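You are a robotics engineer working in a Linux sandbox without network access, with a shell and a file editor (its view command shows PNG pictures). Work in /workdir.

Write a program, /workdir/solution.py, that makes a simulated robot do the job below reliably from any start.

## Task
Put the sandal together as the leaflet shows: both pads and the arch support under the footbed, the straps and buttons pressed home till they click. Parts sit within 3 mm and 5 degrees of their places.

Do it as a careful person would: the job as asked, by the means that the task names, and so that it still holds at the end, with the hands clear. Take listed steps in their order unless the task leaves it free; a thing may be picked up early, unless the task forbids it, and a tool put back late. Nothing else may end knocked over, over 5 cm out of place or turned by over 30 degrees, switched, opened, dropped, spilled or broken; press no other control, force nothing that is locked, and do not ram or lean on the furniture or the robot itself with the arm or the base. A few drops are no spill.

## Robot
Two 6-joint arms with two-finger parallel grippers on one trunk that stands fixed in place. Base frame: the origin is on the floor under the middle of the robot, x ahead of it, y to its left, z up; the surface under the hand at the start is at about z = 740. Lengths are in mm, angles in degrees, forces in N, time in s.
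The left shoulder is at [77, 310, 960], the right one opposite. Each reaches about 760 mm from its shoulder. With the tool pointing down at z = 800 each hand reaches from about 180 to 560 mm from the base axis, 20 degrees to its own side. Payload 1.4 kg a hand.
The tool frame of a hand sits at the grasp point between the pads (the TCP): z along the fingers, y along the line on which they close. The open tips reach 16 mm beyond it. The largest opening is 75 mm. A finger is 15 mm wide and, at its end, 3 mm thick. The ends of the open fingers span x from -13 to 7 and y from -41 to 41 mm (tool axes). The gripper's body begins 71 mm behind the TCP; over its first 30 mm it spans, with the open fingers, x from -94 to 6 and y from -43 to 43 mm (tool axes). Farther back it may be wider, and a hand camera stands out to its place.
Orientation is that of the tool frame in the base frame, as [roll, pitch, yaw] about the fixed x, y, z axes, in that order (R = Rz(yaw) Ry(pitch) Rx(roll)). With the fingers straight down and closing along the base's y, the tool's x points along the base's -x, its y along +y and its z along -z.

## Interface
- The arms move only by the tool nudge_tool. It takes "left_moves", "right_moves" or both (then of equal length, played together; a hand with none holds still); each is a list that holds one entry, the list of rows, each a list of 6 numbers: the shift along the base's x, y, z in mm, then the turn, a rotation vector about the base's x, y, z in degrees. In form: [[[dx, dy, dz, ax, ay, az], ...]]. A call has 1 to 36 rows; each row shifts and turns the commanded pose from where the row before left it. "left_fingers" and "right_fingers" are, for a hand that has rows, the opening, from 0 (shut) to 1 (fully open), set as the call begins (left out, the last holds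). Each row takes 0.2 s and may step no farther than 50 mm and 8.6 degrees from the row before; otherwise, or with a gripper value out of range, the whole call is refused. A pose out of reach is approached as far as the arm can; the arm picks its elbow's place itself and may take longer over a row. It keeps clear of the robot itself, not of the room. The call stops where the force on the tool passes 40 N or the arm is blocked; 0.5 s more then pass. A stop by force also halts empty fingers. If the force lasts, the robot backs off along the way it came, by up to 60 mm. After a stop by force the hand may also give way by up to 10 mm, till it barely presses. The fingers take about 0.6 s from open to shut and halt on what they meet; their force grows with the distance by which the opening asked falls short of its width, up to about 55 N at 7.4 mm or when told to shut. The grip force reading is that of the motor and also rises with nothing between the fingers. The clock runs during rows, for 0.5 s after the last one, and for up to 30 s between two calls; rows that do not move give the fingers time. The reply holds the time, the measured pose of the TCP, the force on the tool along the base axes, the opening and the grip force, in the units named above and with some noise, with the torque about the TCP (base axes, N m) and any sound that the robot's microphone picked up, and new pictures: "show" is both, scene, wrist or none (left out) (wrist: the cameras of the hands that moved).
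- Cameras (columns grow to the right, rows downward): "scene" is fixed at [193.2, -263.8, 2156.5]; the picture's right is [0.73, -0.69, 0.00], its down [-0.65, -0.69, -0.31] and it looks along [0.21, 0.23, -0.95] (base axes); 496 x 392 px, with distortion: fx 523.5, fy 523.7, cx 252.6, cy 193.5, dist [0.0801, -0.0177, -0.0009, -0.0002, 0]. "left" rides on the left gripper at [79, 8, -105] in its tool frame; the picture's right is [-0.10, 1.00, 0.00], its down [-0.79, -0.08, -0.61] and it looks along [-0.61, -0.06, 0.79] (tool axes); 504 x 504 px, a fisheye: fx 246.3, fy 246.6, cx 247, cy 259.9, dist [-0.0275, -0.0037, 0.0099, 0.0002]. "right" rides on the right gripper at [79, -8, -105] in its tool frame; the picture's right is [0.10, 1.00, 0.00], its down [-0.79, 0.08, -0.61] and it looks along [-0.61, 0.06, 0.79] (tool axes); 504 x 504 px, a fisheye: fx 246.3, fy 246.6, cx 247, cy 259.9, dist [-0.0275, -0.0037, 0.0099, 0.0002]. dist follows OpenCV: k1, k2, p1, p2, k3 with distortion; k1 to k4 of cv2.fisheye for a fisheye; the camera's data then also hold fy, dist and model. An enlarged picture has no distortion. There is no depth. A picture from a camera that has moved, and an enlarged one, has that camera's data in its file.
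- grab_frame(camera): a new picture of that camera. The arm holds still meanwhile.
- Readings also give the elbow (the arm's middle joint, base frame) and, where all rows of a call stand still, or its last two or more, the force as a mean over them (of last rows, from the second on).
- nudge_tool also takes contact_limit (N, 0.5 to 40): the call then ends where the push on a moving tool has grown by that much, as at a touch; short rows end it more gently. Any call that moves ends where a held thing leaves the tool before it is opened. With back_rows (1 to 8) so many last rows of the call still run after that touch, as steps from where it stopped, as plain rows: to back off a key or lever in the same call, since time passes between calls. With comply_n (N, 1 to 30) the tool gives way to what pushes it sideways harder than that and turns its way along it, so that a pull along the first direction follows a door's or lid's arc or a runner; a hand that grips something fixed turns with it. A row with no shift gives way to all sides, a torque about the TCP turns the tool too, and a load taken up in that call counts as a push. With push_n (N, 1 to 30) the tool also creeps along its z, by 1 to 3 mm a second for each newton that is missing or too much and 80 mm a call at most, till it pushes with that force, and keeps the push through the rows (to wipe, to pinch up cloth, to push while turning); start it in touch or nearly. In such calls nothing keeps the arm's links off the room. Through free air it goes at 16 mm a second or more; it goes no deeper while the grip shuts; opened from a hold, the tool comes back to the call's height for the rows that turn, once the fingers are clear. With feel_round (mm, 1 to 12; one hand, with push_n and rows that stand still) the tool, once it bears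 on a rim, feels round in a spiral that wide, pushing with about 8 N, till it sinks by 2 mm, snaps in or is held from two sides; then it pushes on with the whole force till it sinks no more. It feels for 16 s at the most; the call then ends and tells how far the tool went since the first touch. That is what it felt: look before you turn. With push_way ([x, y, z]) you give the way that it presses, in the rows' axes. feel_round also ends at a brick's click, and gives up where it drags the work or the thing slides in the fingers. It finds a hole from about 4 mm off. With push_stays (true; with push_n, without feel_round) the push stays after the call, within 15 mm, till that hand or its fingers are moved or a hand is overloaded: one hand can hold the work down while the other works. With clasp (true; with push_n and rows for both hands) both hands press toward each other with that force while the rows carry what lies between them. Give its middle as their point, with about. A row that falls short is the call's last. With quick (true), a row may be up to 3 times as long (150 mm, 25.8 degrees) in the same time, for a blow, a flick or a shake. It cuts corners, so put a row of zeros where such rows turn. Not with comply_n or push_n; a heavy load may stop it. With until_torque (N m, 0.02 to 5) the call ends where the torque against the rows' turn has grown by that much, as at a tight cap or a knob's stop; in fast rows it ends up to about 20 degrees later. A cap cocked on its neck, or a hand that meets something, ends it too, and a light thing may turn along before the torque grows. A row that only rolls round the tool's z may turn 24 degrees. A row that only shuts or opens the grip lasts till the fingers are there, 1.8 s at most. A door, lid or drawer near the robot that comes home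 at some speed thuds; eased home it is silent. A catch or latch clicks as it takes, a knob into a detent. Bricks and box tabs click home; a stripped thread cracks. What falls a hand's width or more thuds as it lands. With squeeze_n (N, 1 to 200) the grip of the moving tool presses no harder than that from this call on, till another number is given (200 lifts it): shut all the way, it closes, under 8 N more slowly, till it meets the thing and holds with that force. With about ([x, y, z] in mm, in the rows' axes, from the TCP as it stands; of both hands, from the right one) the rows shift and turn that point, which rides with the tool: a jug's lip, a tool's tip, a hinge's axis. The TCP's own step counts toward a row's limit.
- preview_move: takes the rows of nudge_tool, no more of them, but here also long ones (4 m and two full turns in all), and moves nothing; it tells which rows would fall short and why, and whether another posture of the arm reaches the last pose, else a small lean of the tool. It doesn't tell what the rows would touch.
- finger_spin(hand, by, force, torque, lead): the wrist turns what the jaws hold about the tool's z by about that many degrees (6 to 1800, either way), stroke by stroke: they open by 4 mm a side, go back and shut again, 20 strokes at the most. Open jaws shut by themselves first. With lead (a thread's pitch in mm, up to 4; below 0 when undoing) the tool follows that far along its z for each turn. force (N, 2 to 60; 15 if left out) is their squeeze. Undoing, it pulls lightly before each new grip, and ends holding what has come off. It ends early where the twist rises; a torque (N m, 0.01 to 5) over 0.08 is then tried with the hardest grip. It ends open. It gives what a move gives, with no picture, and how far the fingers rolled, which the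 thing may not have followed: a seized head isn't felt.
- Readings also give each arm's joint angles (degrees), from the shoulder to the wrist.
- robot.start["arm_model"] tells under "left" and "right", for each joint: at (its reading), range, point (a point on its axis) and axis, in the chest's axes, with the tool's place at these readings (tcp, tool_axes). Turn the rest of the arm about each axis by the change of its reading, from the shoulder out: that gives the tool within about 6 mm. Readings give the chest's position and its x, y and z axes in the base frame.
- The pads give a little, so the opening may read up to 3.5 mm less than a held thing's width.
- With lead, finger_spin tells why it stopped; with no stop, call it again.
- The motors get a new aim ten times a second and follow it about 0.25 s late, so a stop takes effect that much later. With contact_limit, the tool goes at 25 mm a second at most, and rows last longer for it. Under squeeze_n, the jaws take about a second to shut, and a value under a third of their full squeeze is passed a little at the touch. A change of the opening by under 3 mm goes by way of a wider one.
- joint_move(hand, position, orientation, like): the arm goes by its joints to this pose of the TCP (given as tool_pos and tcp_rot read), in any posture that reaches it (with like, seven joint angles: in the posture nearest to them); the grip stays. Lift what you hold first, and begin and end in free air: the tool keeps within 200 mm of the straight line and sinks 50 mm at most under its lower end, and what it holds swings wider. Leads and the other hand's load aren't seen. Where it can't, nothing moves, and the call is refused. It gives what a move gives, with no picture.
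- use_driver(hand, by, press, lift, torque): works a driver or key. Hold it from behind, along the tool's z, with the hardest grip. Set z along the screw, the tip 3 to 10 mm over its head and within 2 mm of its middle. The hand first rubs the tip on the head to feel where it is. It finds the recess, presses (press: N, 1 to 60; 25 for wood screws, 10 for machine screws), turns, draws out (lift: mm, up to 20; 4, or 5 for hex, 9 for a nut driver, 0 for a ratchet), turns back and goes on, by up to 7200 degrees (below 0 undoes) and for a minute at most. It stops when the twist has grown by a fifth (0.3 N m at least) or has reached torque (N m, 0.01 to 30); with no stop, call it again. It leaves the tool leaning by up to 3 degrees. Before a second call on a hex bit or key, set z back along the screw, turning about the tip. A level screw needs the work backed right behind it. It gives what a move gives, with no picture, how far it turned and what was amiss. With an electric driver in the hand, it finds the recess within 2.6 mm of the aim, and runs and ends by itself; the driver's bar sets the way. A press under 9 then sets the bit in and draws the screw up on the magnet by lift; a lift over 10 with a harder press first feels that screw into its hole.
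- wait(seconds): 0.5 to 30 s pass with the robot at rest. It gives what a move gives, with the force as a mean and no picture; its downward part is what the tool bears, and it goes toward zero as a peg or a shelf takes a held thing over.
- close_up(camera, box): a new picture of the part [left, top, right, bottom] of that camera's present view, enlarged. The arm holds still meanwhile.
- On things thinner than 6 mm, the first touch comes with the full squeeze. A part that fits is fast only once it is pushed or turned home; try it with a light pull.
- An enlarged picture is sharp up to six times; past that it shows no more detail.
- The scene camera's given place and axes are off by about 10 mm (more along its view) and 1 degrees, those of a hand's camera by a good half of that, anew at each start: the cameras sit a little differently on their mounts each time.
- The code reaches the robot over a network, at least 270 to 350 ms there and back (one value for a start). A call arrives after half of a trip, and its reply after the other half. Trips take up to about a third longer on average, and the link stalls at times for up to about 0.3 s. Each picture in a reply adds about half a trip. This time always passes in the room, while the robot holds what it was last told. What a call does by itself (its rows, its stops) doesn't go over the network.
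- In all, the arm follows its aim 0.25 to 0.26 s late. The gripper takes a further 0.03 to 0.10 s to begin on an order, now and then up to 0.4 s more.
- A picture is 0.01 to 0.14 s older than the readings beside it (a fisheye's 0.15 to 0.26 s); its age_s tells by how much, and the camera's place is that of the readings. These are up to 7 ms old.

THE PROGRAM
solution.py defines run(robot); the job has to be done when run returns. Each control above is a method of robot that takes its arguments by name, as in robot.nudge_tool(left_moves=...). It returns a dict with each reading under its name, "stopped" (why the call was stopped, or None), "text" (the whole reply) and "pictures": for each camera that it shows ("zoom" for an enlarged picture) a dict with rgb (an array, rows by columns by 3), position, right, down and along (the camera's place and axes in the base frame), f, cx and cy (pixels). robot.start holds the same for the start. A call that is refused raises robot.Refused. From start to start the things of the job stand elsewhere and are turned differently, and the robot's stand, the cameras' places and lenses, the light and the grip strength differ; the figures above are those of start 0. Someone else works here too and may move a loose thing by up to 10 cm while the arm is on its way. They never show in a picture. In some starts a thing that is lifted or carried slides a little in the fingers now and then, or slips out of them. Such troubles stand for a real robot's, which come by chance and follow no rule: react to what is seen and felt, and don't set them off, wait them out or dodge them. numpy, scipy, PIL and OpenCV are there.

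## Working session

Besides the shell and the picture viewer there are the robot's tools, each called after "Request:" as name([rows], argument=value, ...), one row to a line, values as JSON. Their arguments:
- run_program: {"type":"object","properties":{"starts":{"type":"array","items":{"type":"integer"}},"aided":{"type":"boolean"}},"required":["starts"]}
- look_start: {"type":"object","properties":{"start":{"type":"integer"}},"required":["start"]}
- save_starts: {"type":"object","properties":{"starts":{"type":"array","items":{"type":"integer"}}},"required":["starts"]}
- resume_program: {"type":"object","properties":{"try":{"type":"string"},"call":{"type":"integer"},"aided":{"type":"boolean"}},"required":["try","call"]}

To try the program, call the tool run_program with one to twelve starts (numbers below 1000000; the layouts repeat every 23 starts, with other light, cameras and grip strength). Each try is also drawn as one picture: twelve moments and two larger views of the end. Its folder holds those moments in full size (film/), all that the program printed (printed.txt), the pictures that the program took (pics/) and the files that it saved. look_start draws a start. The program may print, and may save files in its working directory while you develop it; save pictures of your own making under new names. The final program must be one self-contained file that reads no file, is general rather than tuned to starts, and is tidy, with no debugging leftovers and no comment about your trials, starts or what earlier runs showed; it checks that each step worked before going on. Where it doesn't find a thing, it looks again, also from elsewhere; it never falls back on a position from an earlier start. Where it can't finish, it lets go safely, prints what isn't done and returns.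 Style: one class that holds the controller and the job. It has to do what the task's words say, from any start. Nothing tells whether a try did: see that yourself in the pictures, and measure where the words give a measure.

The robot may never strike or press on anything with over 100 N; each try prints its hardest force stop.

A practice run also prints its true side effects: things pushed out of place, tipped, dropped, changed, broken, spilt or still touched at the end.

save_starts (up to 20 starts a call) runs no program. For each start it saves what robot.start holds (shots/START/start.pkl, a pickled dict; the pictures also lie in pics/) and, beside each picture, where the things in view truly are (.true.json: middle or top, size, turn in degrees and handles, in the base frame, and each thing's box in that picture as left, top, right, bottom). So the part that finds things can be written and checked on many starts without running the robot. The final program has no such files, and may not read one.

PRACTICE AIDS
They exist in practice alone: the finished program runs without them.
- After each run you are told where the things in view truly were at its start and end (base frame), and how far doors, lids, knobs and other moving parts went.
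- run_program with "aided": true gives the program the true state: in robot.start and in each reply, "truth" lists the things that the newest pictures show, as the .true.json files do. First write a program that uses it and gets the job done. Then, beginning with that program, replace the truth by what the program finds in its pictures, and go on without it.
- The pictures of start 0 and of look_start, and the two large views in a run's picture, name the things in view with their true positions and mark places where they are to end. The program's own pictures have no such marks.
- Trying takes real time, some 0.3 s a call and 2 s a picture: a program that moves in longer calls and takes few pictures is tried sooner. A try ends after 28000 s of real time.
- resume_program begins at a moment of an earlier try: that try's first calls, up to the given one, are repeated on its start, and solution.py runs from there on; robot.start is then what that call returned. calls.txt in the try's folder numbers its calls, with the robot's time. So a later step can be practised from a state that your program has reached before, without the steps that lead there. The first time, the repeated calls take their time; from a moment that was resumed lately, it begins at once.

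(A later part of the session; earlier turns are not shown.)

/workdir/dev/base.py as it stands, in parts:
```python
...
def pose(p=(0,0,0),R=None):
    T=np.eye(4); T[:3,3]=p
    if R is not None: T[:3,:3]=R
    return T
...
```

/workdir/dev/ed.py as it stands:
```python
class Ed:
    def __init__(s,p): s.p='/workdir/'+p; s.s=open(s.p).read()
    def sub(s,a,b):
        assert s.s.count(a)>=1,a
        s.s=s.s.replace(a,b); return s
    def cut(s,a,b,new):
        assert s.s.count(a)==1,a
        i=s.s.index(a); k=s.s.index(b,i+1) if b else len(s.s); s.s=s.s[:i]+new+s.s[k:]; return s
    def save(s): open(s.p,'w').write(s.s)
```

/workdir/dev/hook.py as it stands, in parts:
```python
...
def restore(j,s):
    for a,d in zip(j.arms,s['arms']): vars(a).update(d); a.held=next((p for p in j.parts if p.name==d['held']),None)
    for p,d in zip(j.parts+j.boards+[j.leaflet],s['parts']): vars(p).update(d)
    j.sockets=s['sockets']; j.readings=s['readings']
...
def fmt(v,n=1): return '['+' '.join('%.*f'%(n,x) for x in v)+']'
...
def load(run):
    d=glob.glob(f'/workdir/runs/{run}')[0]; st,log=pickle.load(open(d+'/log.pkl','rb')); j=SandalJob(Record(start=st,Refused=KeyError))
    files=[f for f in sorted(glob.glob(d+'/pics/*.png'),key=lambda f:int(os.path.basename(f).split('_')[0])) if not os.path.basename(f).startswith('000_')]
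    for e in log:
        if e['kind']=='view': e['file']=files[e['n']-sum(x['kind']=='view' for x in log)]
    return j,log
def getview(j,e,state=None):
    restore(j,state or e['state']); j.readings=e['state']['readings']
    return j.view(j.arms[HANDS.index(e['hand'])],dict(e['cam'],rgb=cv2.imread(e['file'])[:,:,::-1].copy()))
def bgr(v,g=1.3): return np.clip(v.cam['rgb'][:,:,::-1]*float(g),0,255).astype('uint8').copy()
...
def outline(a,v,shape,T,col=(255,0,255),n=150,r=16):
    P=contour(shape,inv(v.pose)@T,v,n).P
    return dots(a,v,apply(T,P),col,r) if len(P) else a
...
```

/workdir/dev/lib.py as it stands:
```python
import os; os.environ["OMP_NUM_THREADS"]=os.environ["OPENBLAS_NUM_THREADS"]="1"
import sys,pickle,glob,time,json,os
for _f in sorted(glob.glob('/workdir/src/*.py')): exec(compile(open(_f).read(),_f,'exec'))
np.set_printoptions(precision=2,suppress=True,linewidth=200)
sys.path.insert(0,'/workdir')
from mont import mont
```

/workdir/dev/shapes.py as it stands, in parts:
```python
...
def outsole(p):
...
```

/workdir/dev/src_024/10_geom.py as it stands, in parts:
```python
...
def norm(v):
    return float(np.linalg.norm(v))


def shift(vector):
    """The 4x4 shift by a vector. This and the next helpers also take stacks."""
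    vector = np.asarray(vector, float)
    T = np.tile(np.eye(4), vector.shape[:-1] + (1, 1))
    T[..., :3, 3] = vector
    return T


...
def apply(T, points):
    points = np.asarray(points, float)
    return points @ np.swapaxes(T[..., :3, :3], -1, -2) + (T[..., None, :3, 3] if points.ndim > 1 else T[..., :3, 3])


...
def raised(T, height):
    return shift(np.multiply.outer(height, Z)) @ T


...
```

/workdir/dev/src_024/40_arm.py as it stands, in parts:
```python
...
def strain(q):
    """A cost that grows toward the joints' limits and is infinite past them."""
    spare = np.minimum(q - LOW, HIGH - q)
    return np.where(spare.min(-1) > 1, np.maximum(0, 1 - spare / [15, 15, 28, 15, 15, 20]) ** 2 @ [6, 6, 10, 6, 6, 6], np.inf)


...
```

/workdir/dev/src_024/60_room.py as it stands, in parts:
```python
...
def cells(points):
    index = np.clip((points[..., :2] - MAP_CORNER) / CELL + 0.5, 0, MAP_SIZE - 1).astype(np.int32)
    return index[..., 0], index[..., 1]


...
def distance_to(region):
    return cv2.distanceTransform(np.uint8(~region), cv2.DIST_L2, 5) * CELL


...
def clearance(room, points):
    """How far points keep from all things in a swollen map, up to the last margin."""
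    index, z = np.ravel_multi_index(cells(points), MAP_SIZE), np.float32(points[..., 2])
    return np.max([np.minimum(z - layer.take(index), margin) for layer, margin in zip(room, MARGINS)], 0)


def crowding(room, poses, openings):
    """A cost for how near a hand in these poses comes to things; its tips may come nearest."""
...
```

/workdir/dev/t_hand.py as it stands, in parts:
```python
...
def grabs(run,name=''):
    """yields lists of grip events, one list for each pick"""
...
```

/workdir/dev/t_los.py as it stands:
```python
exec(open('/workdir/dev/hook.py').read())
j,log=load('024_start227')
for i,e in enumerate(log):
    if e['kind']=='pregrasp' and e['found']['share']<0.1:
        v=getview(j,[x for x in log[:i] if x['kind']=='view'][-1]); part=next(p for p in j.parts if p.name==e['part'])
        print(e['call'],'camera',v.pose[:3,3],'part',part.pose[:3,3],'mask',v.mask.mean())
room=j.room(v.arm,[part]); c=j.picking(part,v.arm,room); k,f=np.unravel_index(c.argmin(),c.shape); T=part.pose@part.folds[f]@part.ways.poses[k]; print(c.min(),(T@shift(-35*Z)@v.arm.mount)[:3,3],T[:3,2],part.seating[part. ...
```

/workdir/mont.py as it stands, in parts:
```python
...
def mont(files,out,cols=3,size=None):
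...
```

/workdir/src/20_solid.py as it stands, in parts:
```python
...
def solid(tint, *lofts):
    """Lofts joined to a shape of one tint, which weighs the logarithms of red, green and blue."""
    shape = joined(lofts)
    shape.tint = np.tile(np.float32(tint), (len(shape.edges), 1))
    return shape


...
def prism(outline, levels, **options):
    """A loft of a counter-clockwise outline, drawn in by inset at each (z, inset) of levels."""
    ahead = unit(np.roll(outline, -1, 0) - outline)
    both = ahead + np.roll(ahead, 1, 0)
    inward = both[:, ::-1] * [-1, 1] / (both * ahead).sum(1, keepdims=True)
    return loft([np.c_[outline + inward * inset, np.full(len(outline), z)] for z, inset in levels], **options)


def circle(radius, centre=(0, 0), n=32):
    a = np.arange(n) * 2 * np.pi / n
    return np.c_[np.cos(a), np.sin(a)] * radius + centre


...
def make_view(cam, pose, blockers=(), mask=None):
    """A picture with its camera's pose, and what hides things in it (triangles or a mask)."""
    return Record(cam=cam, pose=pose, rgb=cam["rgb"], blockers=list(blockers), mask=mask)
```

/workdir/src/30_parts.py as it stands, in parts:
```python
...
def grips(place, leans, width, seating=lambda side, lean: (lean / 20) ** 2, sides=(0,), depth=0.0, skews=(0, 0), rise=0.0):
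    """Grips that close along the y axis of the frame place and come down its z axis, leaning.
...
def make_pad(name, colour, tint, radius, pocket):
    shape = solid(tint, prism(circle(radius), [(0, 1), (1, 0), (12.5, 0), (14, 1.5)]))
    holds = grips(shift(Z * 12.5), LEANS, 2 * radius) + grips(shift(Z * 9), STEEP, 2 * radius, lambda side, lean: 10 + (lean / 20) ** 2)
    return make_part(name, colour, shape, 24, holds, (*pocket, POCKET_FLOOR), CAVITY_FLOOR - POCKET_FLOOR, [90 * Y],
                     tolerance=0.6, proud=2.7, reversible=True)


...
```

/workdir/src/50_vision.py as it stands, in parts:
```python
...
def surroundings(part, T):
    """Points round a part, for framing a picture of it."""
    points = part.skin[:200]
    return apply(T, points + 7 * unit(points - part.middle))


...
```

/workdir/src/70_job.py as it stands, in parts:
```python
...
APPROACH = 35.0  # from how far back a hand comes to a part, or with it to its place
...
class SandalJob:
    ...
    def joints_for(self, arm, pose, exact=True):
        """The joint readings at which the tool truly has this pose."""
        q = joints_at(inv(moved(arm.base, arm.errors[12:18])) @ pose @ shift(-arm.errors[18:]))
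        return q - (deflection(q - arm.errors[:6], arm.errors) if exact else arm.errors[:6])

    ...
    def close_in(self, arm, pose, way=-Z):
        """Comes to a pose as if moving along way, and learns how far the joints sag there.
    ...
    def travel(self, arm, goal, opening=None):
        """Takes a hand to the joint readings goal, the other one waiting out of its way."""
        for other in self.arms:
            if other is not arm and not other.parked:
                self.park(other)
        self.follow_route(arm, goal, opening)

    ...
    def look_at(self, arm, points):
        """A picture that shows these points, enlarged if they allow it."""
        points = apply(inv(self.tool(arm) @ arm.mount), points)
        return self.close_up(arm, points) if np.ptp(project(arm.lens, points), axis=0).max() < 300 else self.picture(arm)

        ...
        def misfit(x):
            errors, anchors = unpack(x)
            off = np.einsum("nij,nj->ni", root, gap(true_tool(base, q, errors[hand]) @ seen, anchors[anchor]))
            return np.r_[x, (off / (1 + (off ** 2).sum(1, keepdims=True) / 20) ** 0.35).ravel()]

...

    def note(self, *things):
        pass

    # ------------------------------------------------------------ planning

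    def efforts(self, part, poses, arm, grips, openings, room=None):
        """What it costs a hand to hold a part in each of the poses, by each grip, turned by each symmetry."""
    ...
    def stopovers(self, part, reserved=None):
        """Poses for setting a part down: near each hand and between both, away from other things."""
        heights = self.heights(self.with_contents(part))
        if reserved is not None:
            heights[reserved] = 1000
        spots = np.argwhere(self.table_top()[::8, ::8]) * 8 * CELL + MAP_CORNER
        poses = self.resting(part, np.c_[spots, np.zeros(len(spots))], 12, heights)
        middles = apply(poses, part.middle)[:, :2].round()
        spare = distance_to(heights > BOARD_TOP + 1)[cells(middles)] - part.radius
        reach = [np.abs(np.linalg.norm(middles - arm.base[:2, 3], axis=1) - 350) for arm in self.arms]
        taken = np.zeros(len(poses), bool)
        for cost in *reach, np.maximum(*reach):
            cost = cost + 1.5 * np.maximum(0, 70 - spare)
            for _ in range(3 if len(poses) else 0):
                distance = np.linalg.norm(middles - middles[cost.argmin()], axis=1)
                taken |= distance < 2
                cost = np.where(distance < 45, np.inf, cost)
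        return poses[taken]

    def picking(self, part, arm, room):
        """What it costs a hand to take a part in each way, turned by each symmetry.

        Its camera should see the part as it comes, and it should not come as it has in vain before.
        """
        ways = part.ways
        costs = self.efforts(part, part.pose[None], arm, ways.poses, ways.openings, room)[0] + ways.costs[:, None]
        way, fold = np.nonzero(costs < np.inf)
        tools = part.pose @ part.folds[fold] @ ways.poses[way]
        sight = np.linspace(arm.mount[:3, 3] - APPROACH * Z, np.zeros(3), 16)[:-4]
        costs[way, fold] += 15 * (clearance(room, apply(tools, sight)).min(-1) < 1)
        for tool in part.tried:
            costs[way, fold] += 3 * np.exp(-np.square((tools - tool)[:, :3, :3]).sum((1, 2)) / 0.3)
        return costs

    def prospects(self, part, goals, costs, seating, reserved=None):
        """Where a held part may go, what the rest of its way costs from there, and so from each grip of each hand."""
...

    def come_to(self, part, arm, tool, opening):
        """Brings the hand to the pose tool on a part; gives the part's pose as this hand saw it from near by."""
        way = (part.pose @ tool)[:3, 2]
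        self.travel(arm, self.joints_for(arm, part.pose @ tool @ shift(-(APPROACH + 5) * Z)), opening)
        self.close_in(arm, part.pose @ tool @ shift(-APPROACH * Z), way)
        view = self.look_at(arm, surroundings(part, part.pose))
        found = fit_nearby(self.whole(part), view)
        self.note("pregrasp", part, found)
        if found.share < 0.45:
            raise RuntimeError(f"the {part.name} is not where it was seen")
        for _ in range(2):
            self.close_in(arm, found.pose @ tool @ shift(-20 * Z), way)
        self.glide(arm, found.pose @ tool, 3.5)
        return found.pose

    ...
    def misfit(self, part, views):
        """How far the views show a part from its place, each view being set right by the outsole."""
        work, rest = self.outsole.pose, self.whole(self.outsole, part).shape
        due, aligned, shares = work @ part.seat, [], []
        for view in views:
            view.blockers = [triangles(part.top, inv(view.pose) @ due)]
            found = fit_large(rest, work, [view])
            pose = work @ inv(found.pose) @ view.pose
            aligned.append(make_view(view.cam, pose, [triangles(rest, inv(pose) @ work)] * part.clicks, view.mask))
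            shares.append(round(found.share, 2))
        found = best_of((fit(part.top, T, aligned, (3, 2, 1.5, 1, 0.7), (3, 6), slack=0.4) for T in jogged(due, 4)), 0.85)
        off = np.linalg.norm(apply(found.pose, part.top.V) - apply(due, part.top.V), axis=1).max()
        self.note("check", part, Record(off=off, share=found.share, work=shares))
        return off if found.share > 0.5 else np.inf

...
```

```bash
cd /workdir && python - <<'E'
import sys; sys.path.insert(0,'dev')
from ed import Ed
Ed('src/70_job.py').sub('15 * (clearance(room, apply(tools, sight)).min(-1) < 1)','15 * np.clip(1.5 - clearance(room, apply(tools, sight)).min(-1) / 8, 0, 1)').save()
E
python dev/t_los.py | tail -1
cat > dev/t_pm.py <<'E'
exec(open('/workdir/dev/t_hand.py').read().split("if __name__")[0])
cases=[]
for run in '024_start216','024_start219','024_start227','024_start229','021_start164','021_start174':
  for nm,R in ('heel',17),('ball',21):
    for c in grabs(run,nm):
        for e,vs,tr in c.events[:2]:
            v=getview(c.j,vs[-1],e['state']); arm=v.arm
            cases.append((make_view(v.cam,arm.mount,mask=v.mask),e['found']['pose']@inv(arm.grip),R,v))
def mk(R,dr=0,top=1.5,bot=1,H=14,n=32,ti=1.5,bi=1):
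    return solid(WARM if R==17 else YELLOWISH, prism(circle(R+dr-1,n=n), [(0,bi),(bot,0),(H-top,0),(H,ti)]))
def score(**k):
    fs=[fit(mk(R,**k),T,[v],(1.5,1,.7,.7),(3,5)) for v,T,R,_ in cases]
    return np.mean([f.share for f in fs]),fs
best=dict(dr=1,top=1.5,bot=1,H=14,ti=1.5,bi=1); s0,_=score(**best); print(len(cases),s0)
for rnd in range(2):
  for k,d in dict(dr=.2,top=.5,ti=.5,bot=.4,bi=.4,H=.5).items():
    for sg in 1,-1:
        while True:
            t=dict(best); t[k]+=sg*d/(1+rnd)
            if t[k]<0.05: break
            s,_=score(**t)
            if s>s0+.003: best,s0=t,s; print('%.3f'%s,best)
            else: break
fs=score(**best)[1]; print(fmt([f.share for f in fs],2))
ims=[]
for (v,T,R,w),f in list(zip(cases,fs))[::4][:6]:
    ims.append(outline(bgr(v,1.3),v,mk(R,**best),f.pose,n=60,r=18))
mont(ims,'/workdir/pics/a.png',3,500)
E
python dev/t_pm.py
```

```text
20.934964647042765 [ 148.9  -395.95  914.9 ] [-0.29  0.05 -0.96] inf
24 0.9404405803739398
0.948 {'dr': 1, 'top': 1.5, 'bot': 1, 'H': 14, 'ti': 1.0, 'bi': 1}
0.956 {'dr': 1, 'top': 1.75, 'bot': 1, 'H': 14, 'ti': 1.0, 'bi': 1}
0.963 {'dr': 1, 'top': 2.0, 'bot': 1, 'H': 14, 'ti': 1.0, 'bi': 1}
[0.89 0.94 0.90 0.92 1.00 0.99 0.97 0.97 0.96 0.96 0.95 0.96 1.00 0.98 0.96 0.98 0.99 1.00 1.00 1.00 0.97 0.98 0.94 0.90]
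```

View /workdir/pics/a.png

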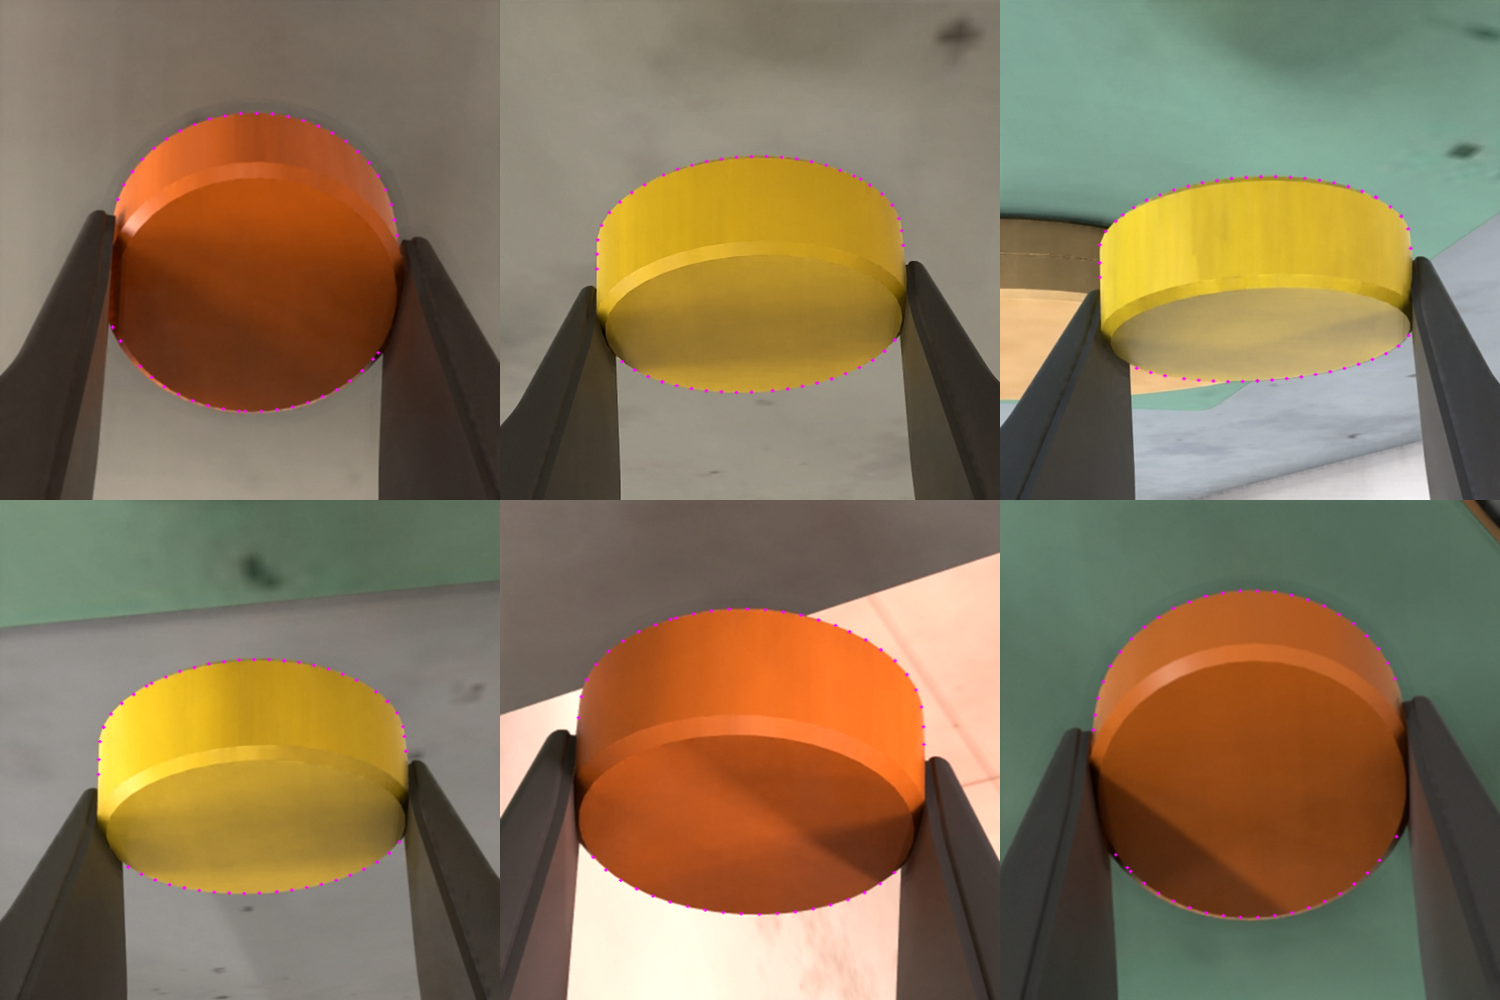

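```bash
cd /workdir && python - <<'E'
import sys; sys.path.insert(0,'dev')
from ed import Ed
Ed('src/30_parts.py').sub('[(0, 1), (1, 0), (12.5, 0), (14, 1.5)]','[(0, 1), (1, 0), (12.4, 0), (14, 1.2)]').save()
E
cat >> dev/t_los.py <<'E'
arm=v.arm; ways=part.ways; print(part.pose)
c0=j.efforts(part,part.pose[None],arm,ways.poses,ways.openings,room)[0]; c1=j.efforts(part,part.pose[None],arm,ways.poses,ways.openings)[0]
w,f=np.nonzero(c0<np.inf); T=part.pose@part.folds[f]@ways.poses[w]; cl=clearance(room,apply(T,np.linspace(arm.mount[:3,3]-35*Z,np.zeros(3),16)[:-4]))
for i in np.argsort((c0+ways.costs[:,None])[w,f]+100*(cl.min(-1)<3))[:12]: print('%.1f %.1f way %.1f'%(c0[w[i],f[i]],c1[w[i],f[i]],ways.costs[w[i]]),'seat',part.seating[ways.grip[w[i]]].round(1),'z',T[i,:3,2],'x',T[i,:3,0],cl[i].min(),j.joints_for(arm,T[i]).round())
E
python dev/t_los.py | tail -17; ls runs/*start{0,23,46,69,92,115,138,161,184,207}/notes.txt 2>/dev/null; grep -E "toe  (loc|plan)" runs/022_start161/notes.txt | head
```

```text
434 camera [ 128.7  -389.4   908.66] part [ 186.45 -383.96  745.58] mask 1.0
482 camera [ 126.46 -419.85  905.09] part [ 186.78 -384.23  745.72] mask 1.0
530 camera [ 126.8  -421.12  904.27] part [ 186.82 -383.57  745.76] mask 1.0
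578 camera [ 127.44 -392.06  908.92] part [ 186.65 -383.74  745.72] mask 1.0
20.934964647042765 [ 148.9  -395.95  914.9 ] [-0.29  0.05 -0.96] inf
[[  -0.81   -0.06   -0.58  186.65]
 [   0.07   -1.      0.01 -383.74]
 [  -0.58   -0.03    0.81  745.72]
 [   0.      0.      0.      1.  ]]
5.9 0.0 way 0.0 seat inf z [-0.29  0.05 -0.96] x [-0.96  0.05  0.29] 1.0 [-24.  25. 126.  44.   4. -22.]
6.2 0.3 way 0.0 seat inf z [-0.16  0.04 -0.99] x [-0.99  0.06  0.16] -34.1308 [-26.  18. 132.  37.   2. -24.]
6.0 0.1 way 4.6 seat inf z [-0.16  0.15 -0.98] x [-0.99 -0.05  0.15] -34.276062 [-30.  20. 130.  41.  -3. -34.]
7.6 0.9 way 4.6 seat inf z [-0.03  0.16 -0.99] x [-1.   -0.03  0.02] -55.520325 [-34.  13. 136.  36.  -7. -38.]
7.0 0.0 way 6.3 seat inf z [-0.17  0.26 -0.95] x [-0.98 -0.16  0.13] -36.08661 [-33.  22. 127.  46.  -7. -44.]
16.3 3.6 way 0.0 seat inf z [-0.1  -0.32 -0.94] x [-0.93 -0.3   0.21] -34.546448 [ -5.  15. 142.  26.  19. -25.]
16.8 4.4 way 0.0 seat inf z [-0.02 -0.12 -0.99] x [-0.99 -0.14  0.04] -46.244812 [-19.   8. 144.  26.   7. -29.]
15.1 2.5 way 4.6 seat inf z [-0.15 -0.22 -0.96] x [-0.89 -0.4   0.23] -21.267212 [ -9.  15. 140.  30.  14. -35.]
runs/022_start161/notes.txt
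#405 toe  locate d[1.2 0.4 1.8 -0.0 -0.8 -0.5] tilt 179 share=0.86
#405 toe  plan  hand=0 k=0 cost=inf ease=1.84 skew=17.79
#448 toe  locate d[0.4 1.3 2.3 -0.0 -0.2 -0.4] tilt 179 share=0.87
#448 toe  plan  hand=0 k=0 cost=inf ease=1.78 skew=17.79
#491 toe  locate d[0.8 0.7 1.2 -0.4 -0.1 -0.7] tilt 179 share=0.86
#491 toe  plan  hand=0 k=0 cost=inf ease=1.76 skew=17.79
```

```bash
cd /workdir && python - <<'E'
import sys; sys.path.insert(0,'dev')
from ed import Ed
e=Ed('src/70_job.py')
e.cut('        """What it costs a hand to take a part in each way','        ways = part.ways\n        costs = self.eff','''        """What it costs a hand to take a part in each way, turned by each symmetry. A way that was tried before costs more."""
''')
e.cut('        sight = np.linspace(arm.mount','        for tool in part.tried','')
e.cut('    def come_to(','        view = self.look_at(arm, surroundings(part, part.pose))','''    def station(self, part, arm, pose, opening):
        """A place short of a pose from which the camera sees it; the hand stands aside where something is in the way."""
        aside, room = np.array([0.0, 30, 60]), self.room(arm, [part])
        stations = pose @ shift(np.outer(aside, (-1, 0, -0.3)) - APPROACH * Z)
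        sight = clearance(room, np.linspace((stations @ arm.mount)[:, :3, 3], pose[:3, 3], 16)[:-4]).min(0)
        costs = crowding(room, stations, np.full(3, opening)) + strain(self.joints_for(arm, stations))
        return stations[np.argmin(costs + aside / 6 + 30 * np.clip(1.5 - sight / 8, 0, 1))]

    def come_to(self, part, arm, tool, opening):
        """Brings the hand to the pose tool on a part; gives the part's pose as this hand saw it from near by."""
        way, station = (part.pose @ tool)[:3, 2], self.station(part, arm, part.pose @ tool, opening)
        self.travel(arm, self.joints_for(arm, shift(-5 * way) @ station), opening)
        self.close_in(arm, station, way)
''')
e.save()
E
cat > dev/t_l0.py <<'E'
exec(open('/workdir/dev/hook.py').read())
j,log=load('022_start161')
e=[e for e in log if e['kind']=='plan' and e['part']=='toe strap'][0]; restore(j,e['state']); part=j.steps[4]; print(part.pose,j.outsole.pose)
t=time.time(); stops=j.stopovers(part); print(len(stops),np.unique(stops[:,2,2].round(),return_counts=True),np.unique(apply(stops,part.middle)[:,:2].round(),axis=0).tolist())
rooms=[j.room(a,[part]) for a in j.arms]
eff=np.stack([j.efforts(part,stops,a,part.grips,part.widths+LEEWAY,r).min(-1) for a,r in zip(j.arms,rooms)],1)
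picks=j.picking(part,j.arms[1],rooms[1]).min(-1)
for w in np.argsort(picks)[:14]:
    g=part.ways.grip[w]; f=j.picking(part,j.arms[1],rooms[1])[w].argmin(); T=part.pose@part.folds[f]@part.ways.poses[w]
    print('%.1f'%picks[w],g,part.grips[g][:3,3],'z',T[:3,2],[eff[stops[:,2,2].round()==u,1,g].min(initial=np.inf).round(1) for u in(1,0,-1)])
ok=eff<np.inf
for u in 1,0,-1:
  for v in 1,0,-1:
    if u>v: print(u,v,[(eff[stops[:,2,2].round()==u,h].min(0,initial=np.inf)+eff[stops[:,2,2].round()==v,h].min(0,initial=np.inf)).min() for h in(0,1)])
goals=raised(j.outsole.pose@part.seat,part.entry)[None]
plan=j.prospects(part,goals,np.zeros(1),part.seating); print(plan.picks.min(),[plan.rest[1:][stops[:,2,2].round()==u].min() for u in (1,0,-1)])
E
python dev/t_l0.py
```

```text
[[  -1.     -0.01   -0.01  681.39]
 [  -0.01    1.      0.01 -390.01]
 [   0.01    0.01   -1.    792.68]
 [   0.      0.      0.      1.  ]] [[ -0.71  -0.71   0.   502.04]
 [  0.71  -0.71   0.   -91.  ]
 [  0.     0.     1.   740.13]
 [  0.     0.     0.     1.  ]]
16 (array([-1.,  1.]), array([8, 8])) [[410.0, -292.0], [410.0, 92.0], [410.0, 252.0], [426.0, 300.0], [426.0, 348.0], [442.0, -404.0], [442.0, -356.0], [458.0, 124.0], [458.0, 188.0]]
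1.8 69 [-6.36 50.53 15.05] z [ 0.7   0.08 -0.71] [np.float64(inf), np.float64(inf), np.float64(0.0)]
6.1 28 [ 5.29 50.61 14.29] z [ 0.6  -0.06 -0.79] [np.float64(inf), np.float64(inf), np.float64(0.0)]
7.7 92 [ 5.29 50.64 27.61] z [ 0.61 -0.38 -0.7 ] [np.float64(inf), np.float64(inf), np.float64(0.0)]
8.1 70 [-7.32 50.45 15.94] z [ 0.79  0.07 -0.61] [np.float64(inf), np.float64(inf), np.float64(0.0)]
inf 172 [-10.    26.47  48.12] z [-1.   -0.01  0.01] [np.float64(inf), np.float64(inf), np.float64(inf)]
inf 173 [-9.92 23.9  48.68] z [-0.97  0.24  0.06] [np.float64(inf), np.float64(inf), np.float64(inf)]
inf 174 [-9.16 21.45 49.22] z [-0.87  0.48  0.12] [np.float64(inf), np.float64(inf), np.float64(inf)]
inf 175 [-7.78 19.27 49.7 ] z [-0.72  0.68  0.16] [np.float64(inf), np.float64(inf), np.float64(inf)]
inf 176 [-5.87 17.52 50.08] z [-0.51  0.84  0.2 ] [np.float64(inf), np.float64(inf), np.float64(inf)]
inf 177 [ 9.4  22.02 49.1 ] z [0.96 0.27 0.05] [np.float64(2.4), np.float64(inf), np.float64(inf)]
inf 178 [10.   24.51 48.55] z [ 1.    0.01 -0.01] [np.float64(inf), np.float64(inf), np.float64(inf)]
inf 179 [ 9.92 27.07 47.99] z [ 0.97 -0.24 -0.06] [np.float64(inf), np.float64(inf), np.float64(inf)]
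inf 164 [-9.16 29.53 47.45] z [-0.86 -0.5  -0.1 ] [np.float64(inf), np.float64(inf), np.float64(inf)]
inf 165 [-7.78 31.7  46.97] z [-0.7  -0.7  -0.15] [np.float64(inf), np.float64(inf), np.float64(inf)]
1 0 [np.float64(inf), np.float64(inf)]
1 -1 [np.float64(inf), np.float64(inf)]
0 -1 [np.float64(inf), np.float64(inf)]Traceback (most recent call last):
  File "/workdir/dev/t_l0.py", line 16, in <module>
    plan=j.prospects(part,goals,np.zeros(1),part.seating); print(plan.picks.min(),[plan.rest[1:][stops[:,2,2].round()==u].min() for u in (1,0,-1)])
                                                                                   ~~~~~~~~~~~~~~~~~~~~~~~~~~~~~~~~~~~~~~~~~~^^
    return umr_minimum(a, axis, None, out, keepdims, initial, where)
ValueError: zero-size array to reduction operation minimum which has no identity
```

```bash
cd /workdir && python - <<'E'
import sys; sys.path.insert(0,'dev')
from ed import Ed
e=Ed('src/70_job.py')
e.cut('        middles = apply(poses, part.middle)[:, :2].round()','    def picking','''        middles, rests = apply(poses, part.middle)[:, :2].round(), poses[:, 2, 2].round()
        _, spot, turns = np.unique(np.c_[middles, rests], axis=0, return_inverse=True, return_counts=True)
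        spare = distance_to(heights > BOARD_TOP + 1)[cells(middles)] - part.radius
        reach = [np.abs(np.linalg.norm(middles - arm.base[:2, 3], axis=1) - 350) for arm in self.arms]
        taken = np.zeros(len(poses), bool)
        for rest in np.unique(rests):
            for cost in *reach, np.maximum(*reach):
                cost = np.where(rests == rest, cost + 1.5 * np.maximum(0, 70 - spare) + 60 / turns[spot], np.inf)
                for _ in range(3):
                    best = cost.argmin()
                    taken |= (spot == spot[best]) & (cost < np.inf)
                    cost[np.linalg.norm(middles - middles[best], axis=1) < 45] = np.inf
        return poses[taken]

''')
e.save()
E
python dev/t_l0.py | grep -v "^inf"
```

```text
[[  -1.     -0.01   -0.01  681.39]
 [  -0.01    1.      0.01 -390.01]
 [   0.01    0.01   -1.    792.68]
 [   0.      0.      0.      1.  ]] [[ -0.71  -0.71   0.   502.04]
 [  0.71  -0.71   0.   -91.  ]
 [  0.     0.     1.   740.13]
 [  0.     0.     0.     1.  ]]
80 (array([-1.,  0.,  1.]), array([25, 27, 28])) [[410.0, -292.0], [426.0, 92.0], [426.0, 236.0], [442.0, -404.0], [442.0, -388.0], [442.0, -356.0], [442.0, -164.0], [442.0, 92.0], [442.0, 236.0], [442.0, 252.0], [442.0, 300.0], [442.0, 348.0], [458.0, 220.0], [458.0, 348.0], [474.0, 108.0], [490.0, 108.0], [602.0, 76.0]]
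1.8 69 [-6.36 50.53 15.05] z [ 0.7   0.08 -0.71] [np.float64(inf), np.float64(inf), np.float64(0.0)]
6.1 28 [ 5.29 50.61 14.29] z [ 0.6  -0.06 -0.79] [np.float64(inf), np.float64(inf), np.float64(0.0)]
7.7 92 [ 5.29 50.64 27.61] z [ 0.61 -0.38 -0.7 ] [np.float64(inf), np.float64(inf), np.float64(0.0)]
8.1 70 [-7.32 50.45 15.94] z [ 0.79  0.07 -0.61] [np.float64(inf), np.float64(13.3), np.float64(0.0)]
1 0 [np.float64(3.9693857012316585), np.float64(12.304187227073042)]
1 -1 [np.float64(inf), np.float64(inf)]
0 -1 [np.float64(0.15268769930116832), np.float64(0.15268769930116832)]
55.73732349196637 [np.float64(14.470833716595154), np.float64(39.74036347038102), np.float64(53.89305116968219)]
```

```bash
cd /workdir && python - <<'E'
import sys; sys.path.insert(0,'dev')
from ed import Ed
e=Ed('src/70_job.py')
e.sub('due, aligned, shares = work @ part.seat, [], []','due, aligned = work @ part.seat, []')
e.sub('            shares.append(round(found.share, 2))\n','            self.note("align", part, found)\n')
e.sub(', work=shares','')
e.save()
E
cat > dev/build.py <<'E'
import glob,re,sys
s='\n\n'.join(open(f).read().strip('\n')+'\n' for f in sorted(glob.glob('/workdir/src/*.py')))
s=s.replace('    def note(self, *things):\n        pass\n\n','')
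s=re.sub(r'^ *self\.note\(.*\n','',s,flags=re.M)
s=re.sub(r'\n{4,}','\n\n\n',s)
assert 'note(' not in s
compile(s,'solution','exec')
open(sys.argv[1] if len(sys.argv)>1 else '/workdir/dev/built.py','w').write(s); print(len(s.splitlines()),'lines; longest',max(map(len,s.splitlines())))
E
python dev/build.py; python -m pyflakes dev/built.py 2>&1 | head; cat > dev/t_mis.py <<'E'
exec(open('/workdir/dev/hook.py').read())
j,log=load('024_start229')
for i,e in enumerate(log):
    if e['kind']=='check' and e['part'] in('heel pad','ball pad','arch support'):
        vs=[x for x in log[:i] if x['kind']=='view'][-2:]
        if 'inspect' not in vs[0]['by']: continue
        views=[getview(j,x,e['state']) for x in vs]; part=next(p for p in j.parts if p.name==e['part']); R=[]; j.note=lambda k,p,f:R.append(f.share)
        t=time.time(); print(e['call'],part.name,'%.1f'%j.misfit(part,views),fmt(R,2),'%.1fs'%(time.time()-t),[(t['centre'][2],t['tilt']) for x in log if x['kind']=='call' and x['call']==e['call'] for t in x['reply']['truth'] if part.name[:4] in t['name']])
E
python dev/t_mis.py | head -20
```

```text
1840 lines; longest 152
python3.13: No module named pyflakes
142 heel pad 4.9 [0.91 0.96 1.00] 0.1s [(757.0, 15)]
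142 heel pad 4.9 [0.91 0.96 1.00] 0.1s [(757.0, 15)]
185 heel pad 4.7 [0.92 0.96 1.00] 0.1s [(757.0, 15)]
185 heel pad 4.7 [0.92 0.96 1.00] 0.1s [(757.0, 15)]
228 heel pad 4.9 [0.91 0.98 1.00] 0.1s [(757.0, 15)]
228 heel pad 4.9 [0.91 0.98 1.00] 0.1s [(757.0, 15)]
271 heel pad 4.9 [0.94 0.96 1.00] 0.1s [(757.0, 15)]
271 heel pad 4.9 [0.94 0.96 1.00] 0.1s [(757.0, 15)]
314 heel pad 4.9 [0.92 0.96 1.00] 0.1s [(757.0, 15)]
314 heel pad 4.9 [0.92 0.96 1.00] 0.1s [(757.0, 15)]
357 heel pad 4.8 [0.92 0.97 1.00] 0.1s [(757.0, 15)]
357 heel pad 4.8 [0.92 0.97 1.00] 0.1s [(757.0, 15)]
400 heel pad 4.8 [0.92 0.97 1.00] 0.1s [(757.0, 15)]
400 heel pad 4.8 [0.92 0.97 1.00] 0.1s [(757.0, 15)]
```

Request:
run_program(starts=[230,231,232,234,239,240,242,250], aided=true)

```text
start 230: the program ran to its end; ended at 1244 s after 524 calls; force stops 0; side effects: sa toe is still touched; picture: runs/028_start230/film.png
truly, at the start (base frame, mm): sandal outsole middle [620.0, -55.0, 749.0], turned -93.0 degrees; heel pad middle [669.0, 268.0, 756.0], turned -96.0 degrees; ball pad middle [475.0, 54.0, 747.0], turned -180.0 degrees; arch support middle [499.0, 393.0, 756.0], turned -149.0 degrees; footbed middle [591.0, 300.0, 758.0], turned -93.0 degrees; instep strap middle [492.0, -323.0, 792.0], turned -166.0 degrees; middle strap middle [475.0, -85.0, 776.0], turned 164.0 degrees; toe strap middle [695.0, -385.0, 766.0], turned -178.0 degrees; strap button middle [483.0, -243.0, 755.0], turned 9.0 degrees; strap button middle [458.0, -178.0, 746.0], turned -131.0 degrees; footbed board middle [536.0, 305.0, 744.0], turned -95.0 degrees; strap board middle [530.0, -357.0, 750.0], turned -92.0 degrees
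truly, at the end (base frame, mm): sandal outsole middle [457.0, -2.0, 749.0], turned -98.0 degrees; footbed middle [457.0, -2.0, 761.0], turned -98.0 degrees; instep strap middle [492.0, -323.0, 792.0], turned -166.0 degrees; middle strap middle [421.0, -370.0, 785.0], turned 1.0 degrees; toe strap middle [460.0, 265.0, 779.0], turned -35.0 degrees; strap button middle [483.0, -243.0, 755.0], turned 9.0 degrees; strap button middle [458.0, -178.0, 746.0], turned -131.0 degrees; footbed board middle [536.0, 305.0, 744.0], turned -95.0 degrees; strap board middle [530.0, -357.0, 750.0], turned -92.0 degrees
Setback: the outsole is not where it was seen.
Setback: the outsole is not where it was seen.
Setback: the outsole is not where it was seen.
Setback: the outsole is not where it was seen.
Setback: the outsole is not where it was seen.
Setback: the toe strap does not lie in the hand as it should.
Setback: the toe strap does not lie in the hand as it should.
Setback: the toe strap does not lie in the hand as it should.
Setback: the toe strap does not lie in the hand as it should.
Setback: the toe strap does not lie in the hand as it should.
Setback: the toe strap does not lie in the hand as it should.
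Setback: the toe strap does not lie in the hand as it should.
Setback: the toe strap does not lie in the hand as it should.
Setback: the toe strap does not lie in the hand as it should.
Setback: the toe strap does not lie in the hand as it should.
Not done: toe strap, middle strap, instep strap, button of the middle strap, button of the instep strap

start 231: the program ran to its end; ended at 902 s after 414 calls; force stops 0; side effects: sa instep is still touched; picture: runs/028_start231/film.png
truly, at the start (base frame, mm): sandal outsole middle [542.0, -188.0, 749.0], turned -102.0 degrees; heel pad middle [270.0, -112.0, 747.0], turned -152.0 degrees; ball pad middle [319.0, 10.0, 756.0], turned -40.0 degrees; arch support middle [404.0, -100.0, 747.0], turned 15.0 degrees; footbed middle [368.0, 226.0, 758.0], turned -5.0 degrees; instep strap middle [442.0, -660.0, 757.0], turned 118.0 degrees; middle strap middle [366.0, -549.0, 785.0], turned -2.0 degrees; toe strap middle [293.0, -242.0, 766.0], turned 137.0 degrees; strap button middle [262.0, -544.0, 755.0], turned 29.0 degrees; strap button middle [221.0, -572.0, 746.0], turned -179.0 degrees; strap board middle [395.0, -517.0, 750.0], turned -88.0 degrees; footbed board middle [444.0, 126.0, 744.0], turned -84.0 degrees
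truly, at the end (base frame, mm): sandal outsole middle [483.0, -226.0, 749.0], turned -104.0 degrees; footbed middle [483.0, -227.0, 761.0], turned -104.0 degrees; instep strap middle [317.0, -74.0, 770.0], turned -163.0 degrees; middle strap middle [473.0, -264.0, 785.0], turned 76.0 degrees; toe strap middle [465.0, -308.0, 776.0], turned 76.0 degrees; strap button middle [260.0, -542.0, 755.0], turned 28.0 degrees; strap button middle [221.0, -572.0, 746.0], turned -179.0 degrees; footbed board middle [444.0, 126.0, 744.0], turned -84.0 degrees; strap board middle [394.0, -515.0, 750.0], turned -88.0 degrees
Setback: the instep strap is not where it was seen.
Setback: the instep strap does not lie in the hand as it should.
Setback: the instep strap does not lie in the hand as it should.
Setback: the instep strap does not lie in the hand as it should.
Setback: the instep strap does not lie in the hand as it should.
Setback: the instep strap does not lie in the hand as it should.
Setback: the instep strap does not lie in the hand as it should.
Setback: the instep strap does not lie in the hand as it should.
Setback: the instep strap does not lie in the hand as it should.
Setback: the instep strap does not lie in the hand as it should.
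Not done: instep strap, button of the middle strap, button of the instep strap

start 232: the program ran to its end; ended at 1608 s after 657 calls; force stops 0; side effects: sa toe on the floor; picture: runs/028_start232/film.png
truly, at the start (base frame, mm): sandal outsole middle [596.0, -181.0, 749.0], turned 89.0 degrees; heel pad middle [328.0, 105.0, 747.0], turned -107.0 degrees; ball pad middle [418.0, -162.0, 747.0], turned 119.0 degrees; arch support middle [486.0, 276.0, 753.0], turned 92.0 degrees; footbed middle [530.0, 96.0, 758.0], turned 162.0 degrees; instep strap middle [344.0, -347.0, 783.0], turned -101.0 degrees; middle strap middle [331.0, -243.0, 776.0], turned -8.0 degrees; toe strap middle [683.0, -422.0, 766.0], turned 136.0 degrees; strap button middle [400.0, -241.0, 746.0], turned 159.0 degrees; strap button middle [521.0, -355.0, 746.0], turned 3.0 degrees; footbed board middle [529.0, 118.0, 744.0], turned -87.0 degrees; strap board middle [497.0, -535.0, 750.0], turned -93.0 degrees
truly, at the end (base frame, mm): sandal outsole middle [527.0, -166.0, 749.0], turned -73.0 degrees; footbed middle [527.0, -166.0, 761.0], turned -73.0 degrees; instep strap middle [344.0, -347.0, 783.0], turned -101.0 degrees; middle strap middle [331.0, -243.0, 776.0], turned -8.0 degrees; toe strap middle [454.0, -96.0, 11.0], turned -60.0 degrees; strap button middle [400.0, -241.0, 746.0], turned 159.0 degrees; strap button middle [521.0, -355.0, 746.0], turned 3.0 degrees; strap board middle [488.0, -533.0, 750.0], turned -91.0 degrees; footbed board middle [532.0, 120.0, 744.0], turned -87.0 degrees
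Setback: the fingers have missed the toe strap.
Setback: the toe strap is not where it was seen.
Setback: the toe strap is not where it was seen.
Setback: the toe strap is not where it was seen.
Setback: the toe strap is not where it was seen.
Setback: the toe strap is not where it was seen.
Setback: the toe strap is not where it was seen.
Not done: toe strap, middle strap, instep strap, button of the middle strap, button of the instep strap

start 234: the program ran to its end; ended at 1125 s after 449 calls; force stops 0; side effects: none; picture: runs/028_start234/film.png
truly, at the start (base frame, mm): sandal outsole middle [463.0, -162.0, 749.0], turned -12.0 degrees; heel pad middle [429.0, 2.0, 747.0], turned 74.0 degrees; ball pad middle [390.0, 355.0, 754.0], turned 42.0 degrees; arch support middle [318.0, 111.0, 756.0], turned 96.0 degrees; footbed middle [499.0, 234.0, 758.0], turned -86.0 degrees; instep strap middle [258.0, -226.0, 783.0], turned -147.0 degrees; middle strap middle [310.0, -381.0, 760.0], turned -30.0 degrees; toe strap middle [523.0, -492.0, 771.0], turned -17.0 degrees; strap button middle [291.0, -544.0, 755.0], turned 178.0 degrees; strap button middle [424.0, -487.0, 755.0], turned -58.0 degrees; strap board middle [388.0, -412.0, 750.0], turned -90.0 degrees; footbed board middle [388.0, 208.0, 744.0], turned -90.0 degrees; sandal leaflet middle [726.0, -81.0, 873.0], turned -92.0 degrees
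truly, at the end (base frame, mm): sandal outsole middle [350.0, -107.0, 749.0], turned -43.0 degrees; heel pad middle [285.0, -45.0, 756.0], turned 167.0 degrees; ball pad middle [398.0, 354.0, 753.0], turned 47.0 degrees; arch support middle [323.0, 110.0, 756.0], turned 95.0 degrees; footbed middle [505.0, 229.0, 758.0], turned -86.0 degrees; instep strap middle [258.0, -226.0, 783.0], turned -147.0 degrees; middle strap middle [310.0, -381.0, 760.0], turned -30.0 degrees; toe strap middle [523.0, -492.0, 771.0], turned -17.0 degrees; strap button middle [291.0, -544.0, 755.0], turned 178.0 degrees; strap button middle [424.0, -487.0, 755.0], turned -58.0 degrees; strap board middle [388.0, -412.0, 750.0], turned -90.0 degrees; footbed board middle [394.0, 205.0, 744.0], turned -91.0 degrees
Setback: the fingers have missed the heel pad.
Setback: the heel pad does not get any nearer to its place.
Setback: the heel pad does not sit in its place.
Setback: no hand reaches the heel pad.
Setback: no hand reaches the heel pad.
Setback: no hand reaches the heel pad.
Not done: heel pad, arch support, ball pad, footbed, toe strap, middle strap, instep strap, button of the middle strap, button of the instep strap

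start 239: the program ran to its end; ended at 1050 s after 445 calls; force stops 0; side effects: none; picture: runs/028_start239/film.png
truly, at the start (base frame, mm): sandal outsole middle [482.0, -126.0, 749.0], turned 91.0 degrees; heel pad middle [334.0, 4.0, 747.0], turned -15.0 degrees; ball pad middle [448.0, 449.0, 747.0], turned 84.0 degrees; arch support middle [487.0, 59.0, 754.0], turned -127.0 degrees; footbed middle [635.0, 178.0, 757.0], turned -106.0 degrees; instep strap middle [683.0, -321.0, 783.0], turned -144.0 degrees; middle strap middle [526.0, -545.0, 780.0], turned 140.0 degrees; toe strap middle [652.0, -163.0, 766.0], turned 50.0 degrees; strap button middle [557.0, -461.0, 755.0], turned 57.0 degrees; strap button middle [434.0, -402.0, 755.0], turned 155.0 degrees; strap board middle [507.0, -415.0, 750.0], turned -91.0 degrees; footbed board middle [488.0, 208.0, 744.0], turned -90.0 degrees
truly, at the end (base frame, mm): sandal outsole middle [482.0, -126.0, 749.0], turned 91.0 degrees; ball pad middle [481.0, -68.0, 753.0], turned 26.0 degrees; arch support middle [490.0, -142.0, 753.0], turned -90.0 degrees; footbed middle [483.0, -126.0, 761.0], turned 90.0 degrees; instep strap middle [490.0, -130.0, 792.0], turned -89.0 degrees; middle strap middle [483.0, -86.0, 785.0], turned -89.0 degrees; toe strap middle [479.0, -42.0, 776.0], turned 91.0 degrees; strap button middle [490.0, -130.0, 836.0], turned -72.0 degrees; strap button middle [483.0, -86.0, 822.0], turned -68.0 degrees; footbed board middle [488.0, 208.0, 744.0], turned -90.0 degrees; strap board middle [507.0, -415.0, 750.0], turned -91.0 degrees
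Setback: the arch support is not where it was seen.
The sandal is put together.

start 240: the program ran to its end; ended at 2145 s after 962 calls; force stops 0; side effects: none; picture: runs/028_start240/film.png
truly, at the start (base frame, mm): sandal outsole middle [386.0, -260.0, 749.0], turned -42.0 degrees; heel pad middle [433.0, -66.0, 756.0], turned -162.0 degrees; ball pad middle [424.0, 55.0, 756.0], turned 10.0 degrees; arch support middle [563.0, -237.0, 747.0], turned -171.0 degrees; footbed middle [627.0, -49.0, 758.0], turned 95.0 degrees; instep strap middle [114.0, -503.0, 792.0], turned -136.0 degrees; middle strap middle [291.0, -80.0, 776.0], turned 126.0 degrees; toe strap middle [326.0, -550.0, 751.0], turned -29.0 degrees; strap button middle [284.0, -361.0, 746.0], turned 39.0 degrees; strap button middle [187.0, -192.0, 746.0], turned -41.0 degrees; strap board middle [116.0, -427.0, 750.0], turned -132.0 degrees; sandal leaflet middle [579.0, -489.0, 873.0], turned -134.0 degrees
truly, at the end (base frame, mm): 
Setback: the button of the middle strap does not go into its place.
Setback: no hand reaches the button of the middle strap.
Setback: the button of the middle strap does not go into its place.
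Setback: the button of the middle strap does not go into its place.
Setback: the button of the middle strap does not go into its place.
Setback: the button of the middle strap does not go into its place.
Setback: the button of the middle strap does not go into its place.
Not done: button of the middle strap, button of the instep strap

start 242: the program ran to its end; ended at 1621 s after 672 calls; force stops 1, the hardest at 40 N; side effects: none; picture: runs/028_start242/film.png
truly, at the start (base frame, mm): sandal outsole middle [630.0, -1.0, 749.0], turned 92.0 degrees; heel pad middle [406.0, -9.0, 747.0], turned -123.0 degrees; ball pad middle [399.0, 385.0, 756.0], turned 114.0 degrees; arch support middle [360.0, 462.0, 755.0], turned 109.0 degrees; footbed middle [534.0, 347.0, 758.0], turned 100.0 degrees; instep strap middle [450.0, -465.0, 783.0], turned -94.0 degrees; middle strap middle [457.0, -379.0, 785.0], turned 80.0 degrees; toe strap middle [439.0, -260.0, 775.0], turned -168.0 degrees; strap button middle [531.0, 79.0, 746.0], turned -78.0 degrees; strap button middle [520.0, -324.0, 755.0], turned -16.0 degrees; strap board middle [483.0, -314.0, 750.0], turned -91.0 degrees; footbed board middle [517.0, 355.0, 744.0], turned -74.0 degrees
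truly, at the end (base frame, mm): sandal outsole middle [455.0, -60.0, 749.0], turned -44.0 degrees; footbed middle [456.0, -60.0, 761.0], turned -44.0 degrees; instep strap middle [446.0, -62.0, 792.0], turned -44.0 degrees; middle strap middle [483.0, -88.0, 785.0], turned 136.0 degrees; toe strap middle [516.0, -117.0, 776.0], turned -44.0 degrees; strap button middle [483.0, -88.0, 822.0], turned 131.0 degrees; strap button middle [446.0, -62.0, 836.0], turned -22.0 degrees; strap board middle [483.0, -314.0, 750.0], turned -91.0 degrees; footbed board middle [517.0, 355.0, 744.0], turned -74.0 degrees
Setback: the outsole is not where it was seen.
Setback: the outsole is not where it was seen.
Setback: the heel pad is not where it was seen.
Setback: stopped in row 7 (left hand): the force on the tool passed its limit at 40 N (the readings are from after the stop); the commanded pose is now the measured one.
The sandal is put together.

start 250: the program ran to its end; ended at 1755 s after 695 calls; force stops 0; side effects: none; picture: runs/028_start250/film.png
truly, at the start (base frame, mm): sandal outsole middle [446.0, -59.0, 749.0], turned -78.0 degrees; heel pad middle [288.0, -27.0, 747.0], turned -165.0 degrees; ball pad middle [446.0, 306.0, 756.0], turned 116.0 degrees; arch support middle [474.0, 227.0, 751.0], turned 96.0 degrees; footbed middle [345.0, 303.0, 758.0], turned 93.0 degrees; instep strap middle [255.0, -410.0, 792.0], turned -36.0 degrees; middle strap middle [506.0, -272.0, 776.0], turned 166.0 degrees; toe strap middle [268.0, -236.0, 771.0], turned -39.0 degrees; strap button middle [485.0, -392.0, 751.0], turned 127.0 degrees; strap button middle [190.0, -383.0, 751.0], turned -17.0 degrees; footbed board middle [320.0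, 303.0, 744.0], turned -90.0 degrees; strap board middle [338.0, -362.0, 750.0], turned -90.0 degrees; sandal leaflet middle [660.0, -33.0, 873.0], turned -87.0 degrees
truly, at the end (base frame, mm): sandal outsole middle [446.0, -60.0, 749.0], turned -78.0 degrees; footbed middle [446.0, -61.0, 761.0], turned -78.0 degrees; instep strap middle [437.0, -58.0, 792.0], turned -78.0 degrees; middle strap middle [453.0, -100.0, 785.0], turned 102.0 degrees; toe strap middle [465.0, -142.0, 776.0], turned -78.0 degrees; strap button middle [485.0, -392.0, 751.0], turned 127.0 degrees; strap button middle [190.0, -383.0, 751.0], turned -17.0 degrees; footbed board middle [320.0, 303.0, 744.0], turned -90.0 degrees; strap board middle [338.0, -362.0, 750.0], turned -90.0 degrees
Setback: the arch support does not lie in the hand as it should.
Setback: the arch support has slipped out of the left hand.
Setback: no hand reaches the button of the middle strap.
Setback: no hand reaches the button of the middle strap.
Setback: no hand reaches the button of the middle strap.
Setback: no hand reaches the button of the middle strap.
Setback: no hand reaches the button of the middle strap.
Setback: no hand reaches the button of the middle strap.
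Setback: no hand reaches the button of the middle strap.
Not done: button of the middle strap, button of the instep strap
```

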